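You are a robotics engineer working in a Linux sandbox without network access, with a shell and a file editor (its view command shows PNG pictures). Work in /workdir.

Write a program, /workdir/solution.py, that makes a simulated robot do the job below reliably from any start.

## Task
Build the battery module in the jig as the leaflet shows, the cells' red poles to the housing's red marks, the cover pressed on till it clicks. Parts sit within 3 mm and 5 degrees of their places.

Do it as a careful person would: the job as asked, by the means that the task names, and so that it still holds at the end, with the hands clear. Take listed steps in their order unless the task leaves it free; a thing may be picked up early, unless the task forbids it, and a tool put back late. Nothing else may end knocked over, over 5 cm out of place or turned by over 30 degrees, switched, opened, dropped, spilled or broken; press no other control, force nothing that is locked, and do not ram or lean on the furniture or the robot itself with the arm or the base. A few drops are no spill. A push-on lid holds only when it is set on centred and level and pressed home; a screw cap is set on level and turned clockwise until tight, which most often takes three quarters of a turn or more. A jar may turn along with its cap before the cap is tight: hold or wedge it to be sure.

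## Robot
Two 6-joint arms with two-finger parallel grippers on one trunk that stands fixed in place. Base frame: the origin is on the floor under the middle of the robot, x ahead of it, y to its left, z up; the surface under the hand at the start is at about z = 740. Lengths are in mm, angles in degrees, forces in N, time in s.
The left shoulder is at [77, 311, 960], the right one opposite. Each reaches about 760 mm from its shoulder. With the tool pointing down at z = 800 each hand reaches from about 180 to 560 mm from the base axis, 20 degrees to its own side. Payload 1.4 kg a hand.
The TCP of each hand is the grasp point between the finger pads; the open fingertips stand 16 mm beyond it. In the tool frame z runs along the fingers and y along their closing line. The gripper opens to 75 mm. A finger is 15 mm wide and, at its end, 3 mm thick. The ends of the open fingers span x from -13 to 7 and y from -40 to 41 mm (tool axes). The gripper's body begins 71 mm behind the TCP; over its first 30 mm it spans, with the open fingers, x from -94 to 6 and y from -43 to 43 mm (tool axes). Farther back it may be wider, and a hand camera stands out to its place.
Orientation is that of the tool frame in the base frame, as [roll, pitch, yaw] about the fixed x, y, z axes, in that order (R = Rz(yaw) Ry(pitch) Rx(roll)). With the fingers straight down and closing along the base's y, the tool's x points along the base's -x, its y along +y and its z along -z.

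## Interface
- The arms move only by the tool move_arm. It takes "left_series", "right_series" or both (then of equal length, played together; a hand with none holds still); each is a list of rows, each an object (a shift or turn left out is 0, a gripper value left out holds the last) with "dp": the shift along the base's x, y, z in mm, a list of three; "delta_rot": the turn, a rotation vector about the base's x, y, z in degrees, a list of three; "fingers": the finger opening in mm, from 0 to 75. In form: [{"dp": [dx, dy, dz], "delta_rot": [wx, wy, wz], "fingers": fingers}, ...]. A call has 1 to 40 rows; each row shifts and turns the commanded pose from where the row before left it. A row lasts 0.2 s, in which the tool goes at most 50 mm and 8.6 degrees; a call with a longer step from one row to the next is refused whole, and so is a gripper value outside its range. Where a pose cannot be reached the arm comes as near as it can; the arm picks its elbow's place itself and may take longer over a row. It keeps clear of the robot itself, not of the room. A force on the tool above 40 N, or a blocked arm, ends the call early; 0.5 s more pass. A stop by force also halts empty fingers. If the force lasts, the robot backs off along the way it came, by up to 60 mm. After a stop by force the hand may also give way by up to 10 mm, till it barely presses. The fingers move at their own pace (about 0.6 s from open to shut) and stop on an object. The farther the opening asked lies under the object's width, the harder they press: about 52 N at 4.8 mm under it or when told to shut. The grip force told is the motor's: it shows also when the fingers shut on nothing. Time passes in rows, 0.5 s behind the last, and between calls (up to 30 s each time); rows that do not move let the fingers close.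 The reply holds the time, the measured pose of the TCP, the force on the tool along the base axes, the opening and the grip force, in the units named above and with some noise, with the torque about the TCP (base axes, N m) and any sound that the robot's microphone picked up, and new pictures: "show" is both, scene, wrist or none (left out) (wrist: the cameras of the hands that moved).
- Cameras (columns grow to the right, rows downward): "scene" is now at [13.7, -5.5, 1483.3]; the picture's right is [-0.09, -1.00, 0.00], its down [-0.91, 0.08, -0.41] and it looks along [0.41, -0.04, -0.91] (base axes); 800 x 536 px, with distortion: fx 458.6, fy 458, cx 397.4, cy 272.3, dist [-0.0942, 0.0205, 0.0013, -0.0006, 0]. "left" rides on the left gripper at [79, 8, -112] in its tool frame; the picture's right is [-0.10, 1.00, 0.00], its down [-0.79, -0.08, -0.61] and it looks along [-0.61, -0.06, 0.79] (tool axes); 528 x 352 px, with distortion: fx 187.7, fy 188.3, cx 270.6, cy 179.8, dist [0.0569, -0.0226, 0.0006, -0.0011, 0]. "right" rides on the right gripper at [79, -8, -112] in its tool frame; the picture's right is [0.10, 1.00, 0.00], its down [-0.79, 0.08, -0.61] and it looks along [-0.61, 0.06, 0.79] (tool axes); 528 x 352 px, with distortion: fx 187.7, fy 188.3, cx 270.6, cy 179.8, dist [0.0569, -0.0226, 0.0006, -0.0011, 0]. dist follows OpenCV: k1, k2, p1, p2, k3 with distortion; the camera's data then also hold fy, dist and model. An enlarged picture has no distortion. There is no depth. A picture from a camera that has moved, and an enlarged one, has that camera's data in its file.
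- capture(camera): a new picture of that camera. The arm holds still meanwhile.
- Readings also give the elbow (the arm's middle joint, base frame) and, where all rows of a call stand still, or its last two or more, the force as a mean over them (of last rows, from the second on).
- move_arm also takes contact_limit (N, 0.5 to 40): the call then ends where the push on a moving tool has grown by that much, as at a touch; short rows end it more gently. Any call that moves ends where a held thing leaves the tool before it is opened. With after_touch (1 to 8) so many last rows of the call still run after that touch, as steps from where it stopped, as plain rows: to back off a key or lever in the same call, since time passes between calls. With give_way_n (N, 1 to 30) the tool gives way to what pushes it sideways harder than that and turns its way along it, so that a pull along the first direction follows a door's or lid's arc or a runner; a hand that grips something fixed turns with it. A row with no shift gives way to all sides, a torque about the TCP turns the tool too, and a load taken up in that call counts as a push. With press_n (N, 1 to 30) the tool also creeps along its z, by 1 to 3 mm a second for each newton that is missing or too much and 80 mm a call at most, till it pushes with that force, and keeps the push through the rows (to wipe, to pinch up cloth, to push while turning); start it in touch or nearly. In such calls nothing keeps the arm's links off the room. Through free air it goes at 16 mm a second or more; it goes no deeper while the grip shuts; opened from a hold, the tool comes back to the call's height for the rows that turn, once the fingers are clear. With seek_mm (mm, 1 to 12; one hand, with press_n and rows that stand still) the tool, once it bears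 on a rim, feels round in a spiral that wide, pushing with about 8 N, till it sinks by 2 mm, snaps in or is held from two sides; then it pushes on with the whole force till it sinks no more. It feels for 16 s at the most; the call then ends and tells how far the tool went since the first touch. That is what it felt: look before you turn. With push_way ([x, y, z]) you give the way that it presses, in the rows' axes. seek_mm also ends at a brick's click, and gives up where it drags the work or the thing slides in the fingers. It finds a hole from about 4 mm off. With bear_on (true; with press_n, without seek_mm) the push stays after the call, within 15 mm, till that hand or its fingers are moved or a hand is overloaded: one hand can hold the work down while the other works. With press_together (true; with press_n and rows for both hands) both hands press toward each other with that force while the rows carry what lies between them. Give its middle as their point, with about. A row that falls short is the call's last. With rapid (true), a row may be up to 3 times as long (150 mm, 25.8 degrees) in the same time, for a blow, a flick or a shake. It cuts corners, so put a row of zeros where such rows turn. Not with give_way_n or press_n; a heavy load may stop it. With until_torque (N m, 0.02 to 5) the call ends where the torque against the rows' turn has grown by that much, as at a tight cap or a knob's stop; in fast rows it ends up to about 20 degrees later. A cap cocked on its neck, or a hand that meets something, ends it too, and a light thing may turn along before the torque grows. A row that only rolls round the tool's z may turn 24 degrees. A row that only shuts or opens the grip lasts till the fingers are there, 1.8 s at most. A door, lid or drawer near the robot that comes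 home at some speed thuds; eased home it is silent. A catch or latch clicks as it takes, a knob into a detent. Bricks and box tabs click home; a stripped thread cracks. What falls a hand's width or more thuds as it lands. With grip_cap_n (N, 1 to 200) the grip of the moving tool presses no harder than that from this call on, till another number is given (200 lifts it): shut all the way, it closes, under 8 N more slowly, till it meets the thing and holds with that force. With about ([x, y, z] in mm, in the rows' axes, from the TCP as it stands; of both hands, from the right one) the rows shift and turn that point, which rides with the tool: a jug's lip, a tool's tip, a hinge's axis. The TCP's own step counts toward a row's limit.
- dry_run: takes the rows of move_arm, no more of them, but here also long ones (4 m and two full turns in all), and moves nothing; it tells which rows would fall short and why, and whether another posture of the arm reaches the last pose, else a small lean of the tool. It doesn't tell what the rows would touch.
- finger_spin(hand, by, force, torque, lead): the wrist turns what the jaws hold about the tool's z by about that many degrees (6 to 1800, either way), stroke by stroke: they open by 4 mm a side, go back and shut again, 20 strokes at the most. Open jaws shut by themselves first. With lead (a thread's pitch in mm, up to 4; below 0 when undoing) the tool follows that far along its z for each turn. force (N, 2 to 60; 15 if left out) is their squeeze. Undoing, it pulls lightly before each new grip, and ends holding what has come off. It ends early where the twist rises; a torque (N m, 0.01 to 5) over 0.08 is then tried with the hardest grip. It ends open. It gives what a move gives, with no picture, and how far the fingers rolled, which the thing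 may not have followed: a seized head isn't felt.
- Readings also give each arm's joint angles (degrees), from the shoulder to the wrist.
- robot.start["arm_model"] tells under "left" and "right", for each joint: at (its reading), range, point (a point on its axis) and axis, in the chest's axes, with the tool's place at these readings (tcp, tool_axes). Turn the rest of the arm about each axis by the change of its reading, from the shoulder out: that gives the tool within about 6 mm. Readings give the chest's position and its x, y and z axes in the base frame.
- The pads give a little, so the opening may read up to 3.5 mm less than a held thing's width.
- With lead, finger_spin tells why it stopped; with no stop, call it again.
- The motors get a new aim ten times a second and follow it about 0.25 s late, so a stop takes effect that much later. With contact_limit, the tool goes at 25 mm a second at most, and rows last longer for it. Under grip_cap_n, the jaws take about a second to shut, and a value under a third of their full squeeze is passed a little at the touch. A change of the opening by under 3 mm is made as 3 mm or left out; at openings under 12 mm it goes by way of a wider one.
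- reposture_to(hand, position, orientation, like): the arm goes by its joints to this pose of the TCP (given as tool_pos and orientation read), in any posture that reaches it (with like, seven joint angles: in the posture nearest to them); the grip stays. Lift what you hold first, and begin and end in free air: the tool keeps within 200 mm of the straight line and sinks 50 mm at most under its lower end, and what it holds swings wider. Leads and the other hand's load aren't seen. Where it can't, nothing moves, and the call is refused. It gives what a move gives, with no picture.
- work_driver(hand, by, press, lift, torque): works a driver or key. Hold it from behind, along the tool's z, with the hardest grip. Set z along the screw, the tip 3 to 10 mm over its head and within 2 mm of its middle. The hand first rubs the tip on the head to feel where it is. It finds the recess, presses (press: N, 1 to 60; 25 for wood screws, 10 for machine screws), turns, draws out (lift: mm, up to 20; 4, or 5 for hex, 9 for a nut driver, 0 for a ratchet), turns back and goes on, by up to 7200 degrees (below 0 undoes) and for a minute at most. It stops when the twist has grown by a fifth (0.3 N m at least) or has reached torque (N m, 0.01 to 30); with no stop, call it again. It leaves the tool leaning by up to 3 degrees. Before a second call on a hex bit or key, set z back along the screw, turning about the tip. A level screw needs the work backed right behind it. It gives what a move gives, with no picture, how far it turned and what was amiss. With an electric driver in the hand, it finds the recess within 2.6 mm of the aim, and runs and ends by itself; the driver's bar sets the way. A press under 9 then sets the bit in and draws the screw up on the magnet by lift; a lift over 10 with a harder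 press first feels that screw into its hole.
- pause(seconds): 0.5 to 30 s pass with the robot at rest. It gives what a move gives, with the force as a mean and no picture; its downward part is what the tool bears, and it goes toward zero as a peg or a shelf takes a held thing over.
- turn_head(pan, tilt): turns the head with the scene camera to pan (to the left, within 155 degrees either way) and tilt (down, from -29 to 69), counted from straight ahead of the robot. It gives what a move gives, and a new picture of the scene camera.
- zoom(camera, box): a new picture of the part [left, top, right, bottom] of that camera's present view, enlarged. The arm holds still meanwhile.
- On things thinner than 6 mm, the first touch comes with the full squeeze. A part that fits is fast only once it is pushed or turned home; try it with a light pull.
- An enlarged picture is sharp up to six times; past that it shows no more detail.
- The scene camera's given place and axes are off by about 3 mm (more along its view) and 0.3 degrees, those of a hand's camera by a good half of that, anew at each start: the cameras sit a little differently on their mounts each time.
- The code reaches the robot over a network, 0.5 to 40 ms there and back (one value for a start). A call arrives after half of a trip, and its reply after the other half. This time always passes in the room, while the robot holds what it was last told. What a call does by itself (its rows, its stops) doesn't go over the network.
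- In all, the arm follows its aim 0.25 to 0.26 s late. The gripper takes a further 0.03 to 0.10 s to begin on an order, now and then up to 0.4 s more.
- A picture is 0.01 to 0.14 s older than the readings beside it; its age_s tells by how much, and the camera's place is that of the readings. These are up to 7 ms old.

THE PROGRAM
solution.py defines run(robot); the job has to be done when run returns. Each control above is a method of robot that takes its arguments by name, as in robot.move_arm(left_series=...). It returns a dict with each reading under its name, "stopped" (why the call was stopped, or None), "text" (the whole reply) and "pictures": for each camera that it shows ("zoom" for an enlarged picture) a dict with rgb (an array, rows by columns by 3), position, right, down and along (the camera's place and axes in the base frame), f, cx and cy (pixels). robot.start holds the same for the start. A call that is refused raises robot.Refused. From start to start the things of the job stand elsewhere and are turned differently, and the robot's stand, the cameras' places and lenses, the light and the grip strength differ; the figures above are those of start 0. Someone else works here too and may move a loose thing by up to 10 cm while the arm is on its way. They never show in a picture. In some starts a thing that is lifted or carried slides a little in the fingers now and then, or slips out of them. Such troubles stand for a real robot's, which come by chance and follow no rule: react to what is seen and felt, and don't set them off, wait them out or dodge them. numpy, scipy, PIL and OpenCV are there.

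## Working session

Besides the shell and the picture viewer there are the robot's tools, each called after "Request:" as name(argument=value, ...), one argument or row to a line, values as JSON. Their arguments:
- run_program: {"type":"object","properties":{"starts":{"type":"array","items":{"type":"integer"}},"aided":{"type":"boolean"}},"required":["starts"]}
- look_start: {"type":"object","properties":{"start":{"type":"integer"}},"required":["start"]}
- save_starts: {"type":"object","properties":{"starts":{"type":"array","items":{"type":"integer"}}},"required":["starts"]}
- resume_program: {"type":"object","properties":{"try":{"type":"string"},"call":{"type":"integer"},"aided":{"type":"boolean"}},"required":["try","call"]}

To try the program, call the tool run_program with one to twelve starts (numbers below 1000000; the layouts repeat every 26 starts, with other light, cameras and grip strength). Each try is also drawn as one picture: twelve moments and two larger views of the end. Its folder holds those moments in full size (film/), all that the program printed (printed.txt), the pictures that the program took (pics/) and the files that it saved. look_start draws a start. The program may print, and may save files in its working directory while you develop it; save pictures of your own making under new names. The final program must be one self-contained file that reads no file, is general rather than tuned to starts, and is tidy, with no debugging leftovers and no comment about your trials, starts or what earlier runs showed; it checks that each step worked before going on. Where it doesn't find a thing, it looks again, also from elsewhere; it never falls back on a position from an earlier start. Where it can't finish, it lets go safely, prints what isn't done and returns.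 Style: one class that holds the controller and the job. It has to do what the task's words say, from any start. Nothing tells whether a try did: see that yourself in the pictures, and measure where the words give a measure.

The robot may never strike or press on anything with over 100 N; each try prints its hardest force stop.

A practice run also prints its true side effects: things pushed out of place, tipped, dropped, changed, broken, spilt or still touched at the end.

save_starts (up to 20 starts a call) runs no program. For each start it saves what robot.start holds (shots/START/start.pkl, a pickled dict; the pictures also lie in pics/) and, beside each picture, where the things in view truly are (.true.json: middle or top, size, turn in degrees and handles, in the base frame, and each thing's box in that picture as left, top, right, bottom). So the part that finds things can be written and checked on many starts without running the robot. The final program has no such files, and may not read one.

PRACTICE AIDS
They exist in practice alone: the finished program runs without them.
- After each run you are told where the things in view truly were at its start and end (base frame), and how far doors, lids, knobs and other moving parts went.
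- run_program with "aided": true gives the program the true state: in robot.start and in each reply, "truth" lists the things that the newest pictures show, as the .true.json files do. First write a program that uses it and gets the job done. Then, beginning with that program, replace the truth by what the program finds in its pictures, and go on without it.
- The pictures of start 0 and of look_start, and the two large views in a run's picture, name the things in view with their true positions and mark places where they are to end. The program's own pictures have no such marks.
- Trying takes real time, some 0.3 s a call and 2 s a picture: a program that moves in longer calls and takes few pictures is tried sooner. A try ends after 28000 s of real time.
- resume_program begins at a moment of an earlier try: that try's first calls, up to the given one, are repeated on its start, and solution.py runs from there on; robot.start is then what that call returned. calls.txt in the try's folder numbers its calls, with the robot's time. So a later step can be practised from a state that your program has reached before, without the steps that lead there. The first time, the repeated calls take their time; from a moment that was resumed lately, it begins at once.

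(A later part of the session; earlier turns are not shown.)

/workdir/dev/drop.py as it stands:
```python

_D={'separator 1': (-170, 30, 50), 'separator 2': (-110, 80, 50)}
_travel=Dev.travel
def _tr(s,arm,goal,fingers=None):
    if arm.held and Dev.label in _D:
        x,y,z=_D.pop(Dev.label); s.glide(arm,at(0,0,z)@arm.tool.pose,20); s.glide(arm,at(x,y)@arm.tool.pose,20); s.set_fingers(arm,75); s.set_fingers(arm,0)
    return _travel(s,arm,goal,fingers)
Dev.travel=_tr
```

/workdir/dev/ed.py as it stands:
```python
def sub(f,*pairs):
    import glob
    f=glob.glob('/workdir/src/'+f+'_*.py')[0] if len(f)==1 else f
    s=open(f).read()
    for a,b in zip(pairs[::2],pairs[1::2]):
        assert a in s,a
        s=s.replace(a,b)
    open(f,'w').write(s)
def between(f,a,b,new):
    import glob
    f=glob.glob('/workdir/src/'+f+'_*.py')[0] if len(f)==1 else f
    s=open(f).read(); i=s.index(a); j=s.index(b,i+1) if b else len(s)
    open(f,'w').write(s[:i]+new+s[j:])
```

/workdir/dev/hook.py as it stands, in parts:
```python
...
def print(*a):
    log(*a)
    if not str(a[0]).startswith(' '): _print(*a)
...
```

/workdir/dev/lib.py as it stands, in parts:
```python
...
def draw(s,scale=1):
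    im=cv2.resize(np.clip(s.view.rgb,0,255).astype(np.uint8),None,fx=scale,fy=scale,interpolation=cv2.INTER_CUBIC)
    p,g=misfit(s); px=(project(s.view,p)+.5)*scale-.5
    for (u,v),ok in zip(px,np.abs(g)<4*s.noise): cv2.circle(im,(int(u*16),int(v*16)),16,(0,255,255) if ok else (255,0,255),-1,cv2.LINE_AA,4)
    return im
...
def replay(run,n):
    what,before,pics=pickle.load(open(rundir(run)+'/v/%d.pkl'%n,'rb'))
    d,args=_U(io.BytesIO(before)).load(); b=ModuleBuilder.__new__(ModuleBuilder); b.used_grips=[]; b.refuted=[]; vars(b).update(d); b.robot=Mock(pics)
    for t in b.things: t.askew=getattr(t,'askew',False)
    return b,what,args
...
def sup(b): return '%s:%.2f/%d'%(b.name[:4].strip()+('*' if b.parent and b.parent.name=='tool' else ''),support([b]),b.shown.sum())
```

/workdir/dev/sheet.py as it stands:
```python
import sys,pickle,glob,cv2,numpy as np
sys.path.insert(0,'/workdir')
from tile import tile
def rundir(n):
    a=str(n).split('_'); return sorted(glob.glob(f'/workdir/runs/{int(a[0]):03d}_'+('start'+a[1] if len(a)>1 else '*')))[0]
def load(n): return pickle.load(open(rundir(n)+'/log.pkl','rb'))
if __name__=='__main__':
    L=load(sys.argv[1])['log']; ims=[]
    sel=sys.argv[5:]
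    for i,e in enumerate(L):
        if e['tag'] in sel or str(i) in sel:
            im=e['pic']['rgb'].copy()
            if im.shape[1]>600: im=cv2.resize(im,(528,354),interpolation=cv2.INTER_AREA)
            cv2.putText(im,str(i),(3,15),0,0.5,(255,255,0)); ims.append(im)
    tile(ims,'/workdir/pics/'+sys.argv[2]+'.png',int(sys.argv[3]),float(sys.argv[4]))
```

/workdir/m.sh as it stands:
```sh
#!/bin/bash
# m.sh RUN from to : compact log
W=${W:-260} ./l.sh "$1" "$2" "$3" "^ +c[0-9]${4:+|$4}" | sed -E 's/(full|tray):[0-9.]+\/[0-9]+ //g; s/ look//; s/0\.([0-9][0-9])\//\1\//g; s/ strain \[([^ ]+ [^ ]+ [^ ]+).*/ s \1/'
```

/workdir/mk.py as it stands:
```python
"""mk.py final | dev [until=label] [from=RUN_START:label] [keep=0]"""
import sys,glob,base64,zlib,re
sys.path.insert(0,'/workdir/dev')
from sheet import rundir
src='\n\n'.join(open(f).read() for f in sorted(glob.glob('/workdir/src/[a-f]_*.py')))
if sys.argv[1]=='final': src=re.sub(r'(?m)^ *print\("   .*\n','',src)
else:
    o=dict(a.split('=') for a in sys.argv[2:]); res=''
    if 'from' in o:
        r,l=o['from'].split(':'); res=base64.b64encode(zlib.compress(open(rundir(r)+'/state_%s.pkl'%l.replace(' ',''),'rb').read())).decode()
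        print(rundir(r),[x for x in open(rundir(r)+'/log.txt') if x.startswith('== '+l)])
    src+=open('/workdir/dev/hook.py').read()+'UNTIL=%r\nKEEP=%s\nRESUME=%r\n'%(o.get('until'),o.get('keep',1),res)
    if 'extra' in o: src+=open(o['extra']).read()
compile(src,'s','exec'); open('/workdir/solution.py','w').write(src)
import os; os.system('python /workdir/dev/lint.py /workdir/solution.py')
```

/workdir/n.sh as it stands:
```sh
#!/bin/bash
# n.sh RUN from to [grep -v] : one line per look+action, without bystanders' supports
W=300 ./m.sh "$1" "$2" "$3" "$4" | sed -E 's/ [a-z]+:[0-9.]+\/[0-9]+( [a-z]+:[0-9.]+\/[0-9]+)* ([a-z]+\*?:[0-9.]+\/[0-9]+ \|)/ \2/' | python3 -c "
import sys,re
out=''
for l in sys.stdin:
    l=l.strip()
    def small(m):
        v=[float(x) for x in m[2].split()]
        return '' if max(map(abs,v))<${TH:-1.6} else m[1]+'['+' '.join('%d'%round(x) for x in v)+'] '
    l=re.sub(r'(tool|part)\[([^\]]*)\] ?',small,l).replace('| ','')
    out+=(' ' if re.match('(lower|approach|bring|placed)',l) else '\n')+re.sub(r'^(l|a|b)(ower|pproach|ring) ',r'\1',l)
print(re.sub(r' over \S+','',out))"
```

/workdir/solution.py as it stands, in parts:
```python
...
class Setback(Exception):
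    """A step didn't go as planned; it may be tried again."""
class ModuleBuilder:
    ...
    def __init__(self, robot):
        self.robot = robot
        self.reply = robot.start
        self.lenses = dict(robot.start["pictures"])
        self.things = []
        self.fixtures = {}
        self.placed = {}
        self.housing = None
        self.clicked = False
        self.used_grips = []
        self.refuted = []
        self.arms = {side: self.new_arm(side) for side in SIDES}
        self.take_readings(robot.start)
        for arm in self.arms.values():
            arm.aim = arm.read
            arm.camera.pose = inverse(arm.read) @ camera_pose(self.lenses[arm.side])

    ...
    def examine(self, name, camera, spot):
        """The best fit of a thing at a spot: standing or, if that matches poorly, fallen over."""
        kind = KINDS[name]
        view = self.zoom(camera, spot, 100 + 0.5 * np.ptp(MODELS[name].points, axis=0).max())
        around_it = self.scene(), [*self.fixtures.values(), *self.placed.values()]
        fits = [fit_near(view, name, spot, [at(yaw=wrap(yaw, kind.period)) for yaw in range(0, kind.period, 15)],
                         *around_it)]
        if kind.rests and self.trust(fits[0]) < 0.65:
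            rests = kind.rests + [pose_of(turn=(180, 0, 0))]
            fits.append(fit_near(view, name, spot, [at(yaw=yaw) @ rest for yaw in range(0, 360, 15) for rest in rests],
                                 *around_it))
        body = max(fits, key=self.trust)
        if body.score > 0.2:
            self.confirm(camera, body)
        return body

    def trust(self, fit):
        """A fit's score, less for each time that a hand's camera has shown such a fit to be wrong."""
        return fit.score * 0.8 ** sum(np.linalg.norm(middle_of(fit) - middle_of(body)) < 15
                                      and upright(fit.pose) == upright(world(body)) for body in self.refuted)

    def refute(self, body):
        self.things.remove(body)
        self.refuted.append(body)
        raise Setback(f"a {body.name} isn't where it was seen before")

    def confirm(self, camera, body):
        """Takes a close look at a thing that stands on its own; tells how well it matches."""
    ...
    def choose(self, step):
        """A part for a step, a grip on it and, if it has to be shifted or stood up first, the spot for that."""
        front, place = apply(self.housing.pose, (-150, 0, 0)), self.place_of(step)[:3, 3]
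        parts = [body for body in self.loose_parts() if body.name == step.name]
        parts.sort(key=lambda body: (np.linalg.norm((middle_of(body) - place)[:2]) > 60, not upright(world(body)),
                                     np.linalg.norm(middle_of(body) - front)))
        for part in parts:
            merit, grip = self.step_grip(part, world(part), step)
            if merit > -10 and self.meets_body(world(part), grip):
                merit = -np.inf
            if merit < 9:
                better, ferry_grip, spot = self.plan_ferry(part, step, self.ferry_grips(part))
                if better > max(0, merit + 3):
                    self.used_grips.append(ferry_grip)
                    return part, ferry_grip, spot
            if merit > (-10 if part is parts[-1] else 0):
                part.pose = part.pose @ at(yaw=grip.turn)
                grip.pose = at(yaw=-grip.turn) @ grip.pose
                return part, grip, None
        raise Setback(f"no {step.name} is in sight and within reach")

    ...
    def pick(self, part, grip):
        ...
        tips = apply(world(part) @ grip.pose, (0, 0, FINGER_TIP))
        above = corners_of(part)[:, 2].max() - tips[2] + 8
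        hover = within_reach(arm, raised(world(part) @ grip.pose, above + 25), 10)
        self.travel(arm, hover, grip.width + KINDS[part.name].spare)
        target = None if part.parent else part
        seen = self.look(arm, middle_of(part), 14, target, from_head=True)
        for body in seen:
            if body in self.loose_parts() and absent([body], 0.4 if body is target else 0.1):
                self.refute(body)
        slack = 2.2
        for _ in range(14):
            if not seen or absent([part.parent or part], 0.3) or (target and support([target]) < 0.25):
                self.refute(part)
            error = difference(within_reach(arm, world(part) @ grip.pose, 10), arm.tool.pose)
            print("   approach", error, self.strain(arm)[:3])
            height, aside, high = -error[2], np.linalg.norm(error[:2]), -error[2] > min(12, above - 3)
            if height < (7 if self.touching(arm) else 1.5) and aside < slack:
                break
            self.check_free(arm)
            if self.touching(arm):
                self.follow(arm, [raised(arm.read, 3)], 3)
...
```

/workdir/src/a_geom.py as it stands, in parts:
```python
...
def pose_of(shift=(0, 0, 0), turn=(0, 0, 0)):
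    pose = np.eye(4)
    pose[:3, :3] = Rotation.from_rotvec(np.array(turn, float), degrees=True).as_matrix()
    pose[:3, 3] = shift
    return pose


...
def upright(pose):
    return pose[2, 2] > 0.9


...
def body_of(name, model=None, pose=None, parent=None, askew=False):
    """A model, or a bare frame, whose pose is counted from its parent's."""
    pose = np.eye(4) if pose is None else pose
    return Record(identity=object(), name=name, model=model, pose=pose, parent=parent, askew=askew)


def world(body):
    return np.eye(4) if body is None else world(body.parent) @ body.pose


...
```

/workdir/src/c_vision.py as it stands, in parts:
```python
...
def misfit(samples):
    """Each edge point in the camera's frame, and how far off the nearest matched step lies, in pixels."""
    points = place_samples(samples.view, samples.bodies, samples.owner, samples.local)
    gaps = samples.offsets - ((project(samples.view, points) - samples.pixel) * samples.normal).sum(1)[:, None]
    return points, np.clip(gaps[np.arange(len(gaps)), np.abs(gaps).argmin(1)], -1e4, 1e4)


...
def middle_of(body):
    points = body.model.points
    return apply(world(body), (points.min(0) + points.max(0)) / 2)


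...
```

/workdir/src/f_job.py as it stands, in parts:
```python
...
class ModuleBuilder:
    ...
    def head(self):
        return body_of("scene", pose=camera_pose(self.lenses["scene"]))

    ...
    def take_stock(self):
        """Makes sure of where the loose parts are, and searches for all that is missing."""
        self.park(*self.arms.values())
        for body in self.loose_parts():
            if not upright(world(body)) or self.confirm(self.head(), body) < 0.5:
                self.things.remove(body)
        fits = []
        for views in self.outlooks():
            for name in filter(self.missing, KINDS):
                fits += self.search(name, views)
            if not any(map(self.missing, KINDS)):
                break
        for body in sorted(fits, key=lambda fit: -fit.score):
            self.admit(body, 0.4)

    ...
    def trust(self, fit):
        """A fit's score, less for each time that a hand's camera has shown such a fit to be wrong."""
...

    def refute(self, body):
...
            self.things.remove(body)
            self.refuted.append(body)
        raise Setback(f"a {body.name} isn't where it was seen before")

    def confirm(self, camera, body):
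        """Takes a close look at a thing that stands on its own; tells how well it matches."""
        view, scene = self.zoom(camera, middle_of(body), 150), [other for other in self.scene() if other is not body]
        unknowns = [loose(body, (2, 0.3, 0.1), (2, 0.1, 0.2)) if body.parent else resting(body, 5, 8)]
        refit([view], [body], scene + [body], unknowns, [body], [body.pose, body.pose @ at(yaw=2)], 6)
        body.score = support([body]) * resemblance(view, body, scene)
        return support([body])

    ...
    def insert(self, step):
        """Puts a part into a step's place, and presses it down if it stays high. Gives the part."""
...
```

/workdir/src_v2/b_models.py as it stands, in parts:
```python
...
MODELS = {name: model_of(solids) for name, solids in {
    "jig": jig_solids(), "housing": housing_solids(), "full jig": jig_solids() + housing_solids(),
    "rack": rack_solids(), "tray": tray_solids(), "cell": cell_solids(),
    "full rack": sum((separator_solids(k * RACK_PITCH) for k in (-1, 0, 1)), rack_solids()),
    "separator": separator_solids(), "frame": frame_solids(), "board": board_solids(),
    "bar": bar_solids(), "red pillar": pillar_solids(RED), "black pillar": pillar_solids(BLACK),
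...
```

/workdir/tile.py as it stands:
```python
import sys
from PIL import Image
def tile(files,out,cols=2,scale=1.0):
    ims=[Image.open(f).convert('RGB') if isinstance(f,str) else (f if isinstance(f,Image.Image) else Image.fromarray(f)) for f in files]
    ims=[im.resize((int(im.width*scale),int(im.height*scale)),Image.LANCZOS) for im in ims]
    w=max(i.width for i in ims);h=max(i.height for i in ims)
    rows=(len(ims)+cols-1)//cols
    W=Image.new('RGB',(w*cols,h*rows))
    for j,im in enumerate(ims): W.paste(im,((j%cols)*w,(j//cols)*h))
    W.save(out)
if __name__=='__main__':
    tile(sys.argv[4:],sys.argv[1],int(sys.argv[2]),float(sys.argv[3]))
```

```bash
cd /workdir; cat > /tmp/e.py <<'EOF'
import sys; sys.path.insert(0,'/workdir/dev')
from ed import *
sub('f','''        return fit.score * 0.8 ** sum(np.linalg.norm(middle_of(fit) - middle_of(body)) < 15
                                      and upright(fit.pose) == upright(world(body)) for body in self.refuted)
''','''        same = [body for body in self.refuted if (body.name, upright(body.pose)) == (fit.name, upright(fit.pose))]
        return fit.score * 0.8 ** sum(np.linalg.norm(middle_of(fit) - middle_of(body)) < 15 for body in same)
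''','''        self.things.remove(body)
        self.refuted.append(body)
''','''        if not body.parent:
            self.things.remove(body)
            self.refuted.append(body)
''')
EOF
python /tmp/e.py; python mk.py dev "from=34_40:separator 1" until=frame extra=dev/drop.py
```

```text
/workdir/runs/034_start40 ['== separator 1 call 562 t 969\n']
```

Request:
resume_program(
  try="034_start40",
  call=562,
  aided=true,
)

```text
start 40: the program ran to its end; ended at 1263 s after 1161 calls; force stops 0; side effects: none; picture: runs/039_start40/film.png
truly, at the start (base frame, mm): prismatic cell middle [496.0, 274.0, 783.0], turned -116.0 degrees; prismatic cell middle [434.0, 214.0, 783.0], turned -69.0 degrees; prismatic cell middle [426.0, 148.0, 783.0], turned -108.0 degrees; prismatic cell middle [397.0, -6.0, 783.0], turned -110.0 degrees; cell separator middle [620.0, 231.0, 777.0], turned -90.0 degrees; cell separator middle [620.0, 184.0, 777.0], turned -90.0 degrees; cell separator middle [620.0, 139.0, 777.0], turned -90.0 degrees; pole frame middle [632.0, -203.0, 746.0], turned -81.0 degrees; sense board middle [529.0, -245.0, 762.0], turned -90.0 degrees; bus bar middle [479.0, -236.0, 757.0], turned -96.0 degrees; bus bar middle [486.0, -309.0, 757.0], turned -68.0 degrees; bus bar middle [479.0, -367.0, 757.0], turned -90.0 degrees; red terminal pillar middle [529.0, -330.0, 764.0], turned -90.0 degrees; black terminal pillar middle [529.0, -380.0, 764.0], turned -90.0 degrees; vented cover middle [617.0, -403.0, 777.0], turned -91.0 degrees
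truly, at the end (base frame, mm): prismatic cell middle [515.0, -63.0, 795.0], turned -90.0 degrees; prismatic cell middle [515.0, -36.0, 795.0], turned 90.0 degrees; prismatic cell middle [515.0, -90.0, 795.0], turned 90.0 degrees; prismatic cell middle [515.0, -9.0, 795.0], turned -90.0 degrees; cell separator middle [516.0, -49.0, 793.0], turned -90.0 degrees; cell separator middle [514.0, -22.0, 793.0], turned -89.0 degrees; cell separator middle [350.0, -68.0, 742.0], turned 29.0 degrees; pole frame middle [632.0, -203.0, 746.0], turned -81.0 degrees; sense board middle [529.0, -245.0, 762.0], turned -90.0 degrees; bus bar middle [479.0, -236.0, 757.0], turned -96.0 degrees; bus bar middle [486.0, -309.0, 757.0], turned -68.0 degrees; bus bar middle [479.0, -367.0, 757.0], turned -90.0 degrees; red terminal pillar middle [529.0, -330.0, 764.0], turned -90.0 degrees; black terminal pillar middle [529.0, -380.0, 764.0], turned -90.0 degrees; vented cover middle [617.0, -403.0, 777.0], turned -91.0 degrees
separator 1: the separator slipped out of the fingers
separator 2: the separator slipped out of the fingers
separator 3: no separator is in sight and within reach
separator 3: no separator is in sight and within reach
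separator 3: no separator is in sight and within reach
separator 3: no separator is in sight and within reach
separator 3: no separator is in sight and within reach
separator 3: no separator is in sight and within reach
Not done: separator 3, frame, board, bar 1, bar 3, bar 2, red pillar, black pillar, cover
```

```bash
cd /workdir; ./n.sh 39_40 'separator 2' 'zzz' 'examine|has [^s]|has separator .51[345]' | cut -c1-190 | awk '/choose|stock|has|==|separator [0-9]:/{print prev; print; prev=""; next} {prev=$0}' | grep -v '^$' | head -70
```

```text
== separator 2 call 731 t 233
#44 choose [617.4 225 747.7 -1.8 -0 0.2] left merit 14.3 q [8.3 45.6 75.6 16.9 -4.3 7.6] 0.0s
#50 d8 sepa*:80/37 tool[0 1 -2 0 0 0] T[-1 -5 1 0 2.]
separator 2: the separator slipped out of the fingers
#51 stock 45 pictures
has separator [491.8 114.4 741.8 87 27.3 27.2] sepa:70/75 T[-2 -3 -0 69 90.]
has separator [546.1 371.2 741.8 89.7 -9.2 -9.2] sepa:71/74 T[-2 -6 -0 18 90.]
#52 choose [491.8 114.4 741.8 87 27.3 27.2] right merit 1.3 q [42.1 60.1 63 12.1 -5.1 5.2] FERRY [379.2 17.3 741.8 87.8 -23.5 -23.5] 20.2s
#68 d3 sepa*:94/62 T[2 -4 -0 40 91.] l[0.3 -0.2 -0.1 -0.5 -0.1 -0.2] s 0.8 0.4 2
#69 stock 50 pictures
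has separator [377 17.6 741.8 87.9 -23 -23 ] sepa:73/75 T[-0 -4 -0 -77 90.]
has separator [534.3 314.6 741.8 12.5 121.1 121.1] sepa:71/74 T[-2 -6 -0 29 90.]
#70 choose [377 17.6 741.8 87.9 -23 -23 ] right merit 2.7 q [38.3 32 122.9 -17.6 15.7 -16.3] FERRY [365.2 -98.2 740 0 0 30 ] 22.7s
#91 d3 sepa*:91/61 T[0 -5 -5 1 1.] l[-1.4 1.5 4.5 0.3 1.3 -0.6] s 1.3 -1.2 3.7
#92 stock 73 pictures
has separator [546.1 371.2 741.8 89.7 -9.2 -9.2] sepa:71/74 T[-2 -6 -0 18 90.]
has separator [732.8 -234.3 741.8 12.2 123.1 123.5] sepa:73/55 T[223 -184 -51 79 0.]
#93 choose [546.1 371.2 741.8 89.7 -9.2 -9.2] left merit 2.7 q [8.1 56.9 64 55.5 -44.9 84.8] FERRY [364.8 -8.1 740 0 0 -30 ] 21.1s
#113 d3 sepa*:93/128 T[2 -3 -7 0 178.] l[-0.4 3.4 6.4 1.9 -0.1 -0.3] s 0.8 -5 6.5
#114 stock 87 pictures
has separator [391.4 42.1 741.8 87.8 -23.1 -23.1] sepa:73/75 T[-1 -3 -0 -76 90.]
has separator [732.6 -233.9 741.8 -89.6 9.2 -6 ] sepa:70/56 T[224 -183 -51 80 0.]
#115 choose [391.4 42.1 741.8 87.8 -23.1 -23.1] left merit 7.2 q [58.7 69.3 45.4 81.1 -25.9 -57.1] FERRY [365 -98 740 0 0 30.] 23.1s
#135 d3 sepa*:63/31 T[1 -3 -1 -1 1.] l[1.1 1.7 1.4 0.9 0.3 0.7] s -1.5 -2 1.4
#136 stock 61 pictures
has separator [360 -101 740 -0 0 29.5] sepa:65/65 T[-1 -3 -0 -0 0.]
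has separator [743.7 -177 741.8 89.6 -9.1 -5.9] sepa:70/56 T[225 -184 -51 79 0.]
#137 choose [360 -101 740 -0 0 29.5] left merit 13.5 q [63.4 62.8 40 79.8 -41.9 93.9] 0.1s
#167 d4 sepa:71/24 tool[0 -1 -2 0 0 0] T[-2 -3 -1 0 0.] placed [-0.5 0.7 -0.4 0.1 0 0.1] 0.7142857142857143
== separator 3 call 1398 t 1124
separator 3: no separator is in sight and within reach
#168 stock 64 pictures
has separator [732.5 -233.7 741.8 -89.6 9.2 -6.1] sepa:70/56 T[221 -156 -51 80 0.]
separator 3: no separator is in sight and within reach
#169 stock 64 pictures
has separator [732.7 -233.9 741.8 -89.6 9.1 -6 ] sepa:70/56 T[222 -156 -51 81 0.]
separator 3: no separator is in sight and within reach
#170 stock 64 pictures
has separator [732.5 -233.7 741.8 -89.6 9.2 -6.1] sepa:70/56 T[221 -156 -51 80 0.]
separator 3: no separator is in sight and within reach
#171 stock 64 pictures
has separator [732.5 -233.7 741.8 -89.6 9.2 -6.1] sepa:70/56 T[221 -156 -51 80 0.]
separator 3: no separator is in sight and within reach
#172 stock 64 pictures
has separator [743.7 -177 741.8 89.6 -9.1 -5.9] sepa:70/56 T[223 -157 -51 80 0.]
separator 3: no separator is in sight and within reach
```

```bash
cd /workdir; sed -n '/== separator 3/,/#168/p' runs/039_start40/log.txt | grep examine | cut -c1-150; cat dev/show.py
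```

```text
      examine separator scene [343. -69.] sepa:0.46/75 0.43 [ 335.3  -45.6  741.8  -29.9  110.2 -110.2] 1.0s
      examine separator scene [344. -39.] sepa:0.46/76 0.44 [ 364.5  -95.3  741.8   30.  -110.1 -110.1] 1.0s
      examine separator scene [ 339. -100.] sepa:0.46/75 0.43 [335.3 -45.5 741.8  87.7  23.9  23.9] 1.0s
      examine separator scene [313. -57.] sepa:0.46/75 0.43 [364.5 -95.4 741.8 -87.7 -23.8  23.8] 1.0s
      examine separator scene [374. -83.] sepa:0.46/75 0.43 [364.5 -95.3 741.8 -87.7 -23.8  23.8] 1.0s
      examine separator scene [342. -69.] sepa:0.46/75 0.43 [ 335.3  -45.5  741.8  -29.9  110.2 -110.2] 0.9s
      examine separator scene [340. -98.] sepa:0.46/75 0.43 [364.5 -95.4 741.8 -87.7 -23.8  23.8] 1.0s
      examine separator scene [345. -40.] sepa:0.46/75 0.43 [ 335.3  -45.5  741.8  -29.9  110.1 -110.1] 1.0s
      examine separator scene [371. -80.] sepa:0.46/76 0.44 [ 364.6  -95.4  741.8   29.9 -110.1 -110.1] 1.0s
      examine separator scene [313. -58.] sepa:0.46/75 0.43 [364.5 -95.4 741.8 -87.7 -23.9  23.9] 1.0s
      examine separator scene [ 868. -357.] sepa:0.43/54 0.35 [ 833.4 -323.9  741.8  -59.3   82.9  -82.9] 0.9s
      examine separator scene [ 687. -280.] sepa:0.42/56 0.40 [ 700.2 -278.2  741.8   77.2   55.2   55.2] 0.9s
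      examine separator scene [312. -86.] sepa:0.46/75 0.43 [ 335.3  -45.6  741.8  -29.9  110.1 -110.1] 0.9s
      examine separator scene [375. -51.] sepa:0.46/75 0.43 [364.5 -95.3 741.8 -87.7 -23.9  23.9] 0.9s
      examine separator scene [343. -69.] sepa:0.46/75 0.43 [ 335.3  -45.5  741.8  -29.9  110.2 -110.2] 1.0s
      examine separator scene [345. -34.] sepa:0.29/64 0.25 [346.5 -53.9 740.   -0.   -0.  -59.5] 1.0s
      examine separator scene [ 341. -105.] sepa:0.29/64 0.25 [328.8 -81.5 740.    0.   -0.  -59.6] 1.0s
      examine separator scene [308. -56.] sepa:0.47/74 0.42 [372.  -56.  741.8 -52.1 -91.   91. ] 0.9s
      examine separator scene [379. -84.] sepa:0.38/75 0.34 [326.6 -81.6 741.8 -80.7  47.2 -47.2] 0.9s
      examine separator scene [342. -68.] sepa:0.46/75 0.43 [ 335.3  -45.5  741.8  -29.9  110.1 -110.1] 0.9s
      examine separator scene [ 698. -277.] sepa:0.40/56 0.38 [ 700.  -278.1  741.8   77.2   55.2   55.2] 0.9s
      examine separator scene [ 340. -104.] sepa:0.29/64 0.25 [328.8 -81.6 740.    0.   -0.  -59.7] 0.9s
      examine separator scene [344. -32.] sepa:0.29/64 0.25 [346.5 -53.9 740.   -0.    0.  -59.5] 1.0s
      examine separator scene [308. -55.] sepa:0.47/74 0.42 [372.  -56.  741.8 -52.1 -91.   91. ] 0.9s
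      examine separator scene [ 694. -230.] sepa:0.70/56 0.65 [ 732.5 -233.7  741.8  -89.6    9.2   -6.1] 0.9s
      examine separator scene [379. -83.] sepa:0.38/75 0.34 [326.5 -81.6 741.8 -80.7  47.2 -47.2] 1.0s
"""show.py RUN scale n[:view[:x0,y0,x1,y1]] ... -> pics/a.png (look replayed with the present code)"""
from lib import *
run,scale=sys.argv[1],float(sys.argv[2]); ims=[]
for a in sys.argv[3:]:
    if '_' in a: run=a; continue
    a=a.split(':'); b,what,args=replay(run,int(a[0])); seen=b.look(*args); s=LAST[0][int(a[1]) if len(a)>1 and a[1] else 0]
    print(a[0],*[sup(x) for x in s.bodies if x.shown.sum()>10])
    im=draw(s,scale)
    if s.view.camera.name!='scene': im=im[::-1,::-1]
    if len(a)>2:
        x0,y0,x1,y1=[int(float(t)*scale) for t in a[2].split(',')]; im=im[y0:y1,x0:x1]
    im=np.ascontiguousarray((255*(im/255)**.8).astype(np.uint8)); cv2.putText(im,a[0],(3,15),0,.5,(255,255,0)); ims.append(im)
h=max(i.shape[0] for i in ims); cv2.imwrite('/workdir/pics/a.png',np.hstack([np.pad(i,((0,h-i.shape[0]),(0,3),(0,0))) for i in ims])[...,::-1])
```

```bash
cd /workdir/dev; cat > t47.py <<'EOF'
from lib import *
ims=[]
for run,n,tw in (('39_40',168,[335.3,-45.5,741.8,87.7,23.9,23.9]),('39_40',51,[491.8,114.4,741.8,87,27.3,27.2]),('39_40',168,[732.5,-233.7,741.8,-89.6,9.2,-6.1])):
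    b,what,args=replay(run,n); body=body_of('separator',MODELS['separator'],pose_of(tw[:3],tw[3:]))
    b.confirm(b.head(),body); print(sup(body),body.score); s=LAST[0][0]; im=draw(s,2); u,v=(s.pixel.mean(0)*2).astype(int)
    ims.append(im[v-210:v+210,u-230:u+230]); g=misfit(s)[1]
    for e in np.unique(s.edge): print('  ',e,body.model.points[body.model.edges[e]].mean(0),(s.edge==e).sum(),np.median(g[s.edge==e]).round(1))
cv2.imwrite('/workdir/pics/a.png',np.hstack(ims)[...,::-1])
EOF
python t47.py
```

```text
sepa:0.46/75 0.43436108620663455
   1 [0.  1.8 0. ] 18 0.0
   2 [ 0.  -1.8  0. ] 18 2.2
   3 [26.8  0.   0. ] 1 3.3
   5 [-26.8  -1.8  28.9] 19 -3.2
   7 [26.8  1.8 28.9] 18 -1.0
   9 [-26.8   1.8  28.9] 19 -0.6
   10 [-26.8   0.   57.8] 1 -2.4
   11 [ 0.   1.8 57.8] 18 -0.0
sepa:0.83/49 0.0
   0 [-26.8   0.    0. ] 1 2.8
   1 [0.  1.8 0. ] 9 -0.4
   2 [ 0.  -1.8  0. ] 9 1.6
   3 [26.8  0.   0. ] 1 2.3
   5 [-26.8  -1.8  28.9] 19 -0.3
   7 [26.8  1.8 28.9] 4 -0.6
   9 [-26.8   1.8  28.9] 19 -0.2
   10 [-26.8   0.   57.8] 1 -1.1
   11 [ 0.   1.8 57.8] 15 -0.1
sepa:0.59/37 0.01888276947285602
   0 [-26.8   0.    0. ] 1 10000.0
   2 [ 0.  -1.8  0. ] 16 10000.0
   5 [-26.8  -1.8  28.9] 19 -0.9
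   9 [-26.8   1.8  28.9] 20 0.9
```

View /workdir/pics/a.png

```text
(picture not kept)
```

```bash
cd /workdir; cat > /tmp/e.py <<'EOF'
import sys; sys.path.insert(0,'/workdir/dev')
from ed import *
sub('f','''        if body.score > 0.2:
            self.confirm(camera, body)
        return body
''','''        if body.score > 0.2:
            self.confirm(camera, body)
        body.score = self.trust(body)
        return body
''','''less for each time that a hand's camera has shown such a fit to be wrong."""''','''less for each time that such a fit has been refuted."""''',
'''    def refute(self, body):
        if not body.parent:
            self.things.remove(body)
            self.refuted.append(body)
        raise Setback(f"a {body.name} isn't where it was seen before")
''','''    def refute(self, bodies, why):
        """Forgets these things, so that they are searched for afresh, and breaks the step off."""
        for body in bodies:
            if not body.parent:
                self.things.remove(body)
                self.refuted.append(body)
        raise Setback(why)
''','''self.refute(body)''','''self.refute([body], f"a {body.name} is no longer where it was seen")''',
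'''self.refute(part)''','''self.refute([part], f"the {part.name} is no longer where it was seen")''',
'''        raise Setback(f"no {step.name} is in sight and within reach")''','''        self.refute(parts, f"no {step.name} is in sight and within reach")''',
'''        self.used_grips = []
        for attempt''','''        self.used_grips, self.refuted = [], []
        for attempt''')
EOF
python /tmp/e.py; python mk.py final; awk 'length>120' solution.py; python mk.py dev; rm -rf runs/03[4-9]_*/pics
```

```text
(no output)
```

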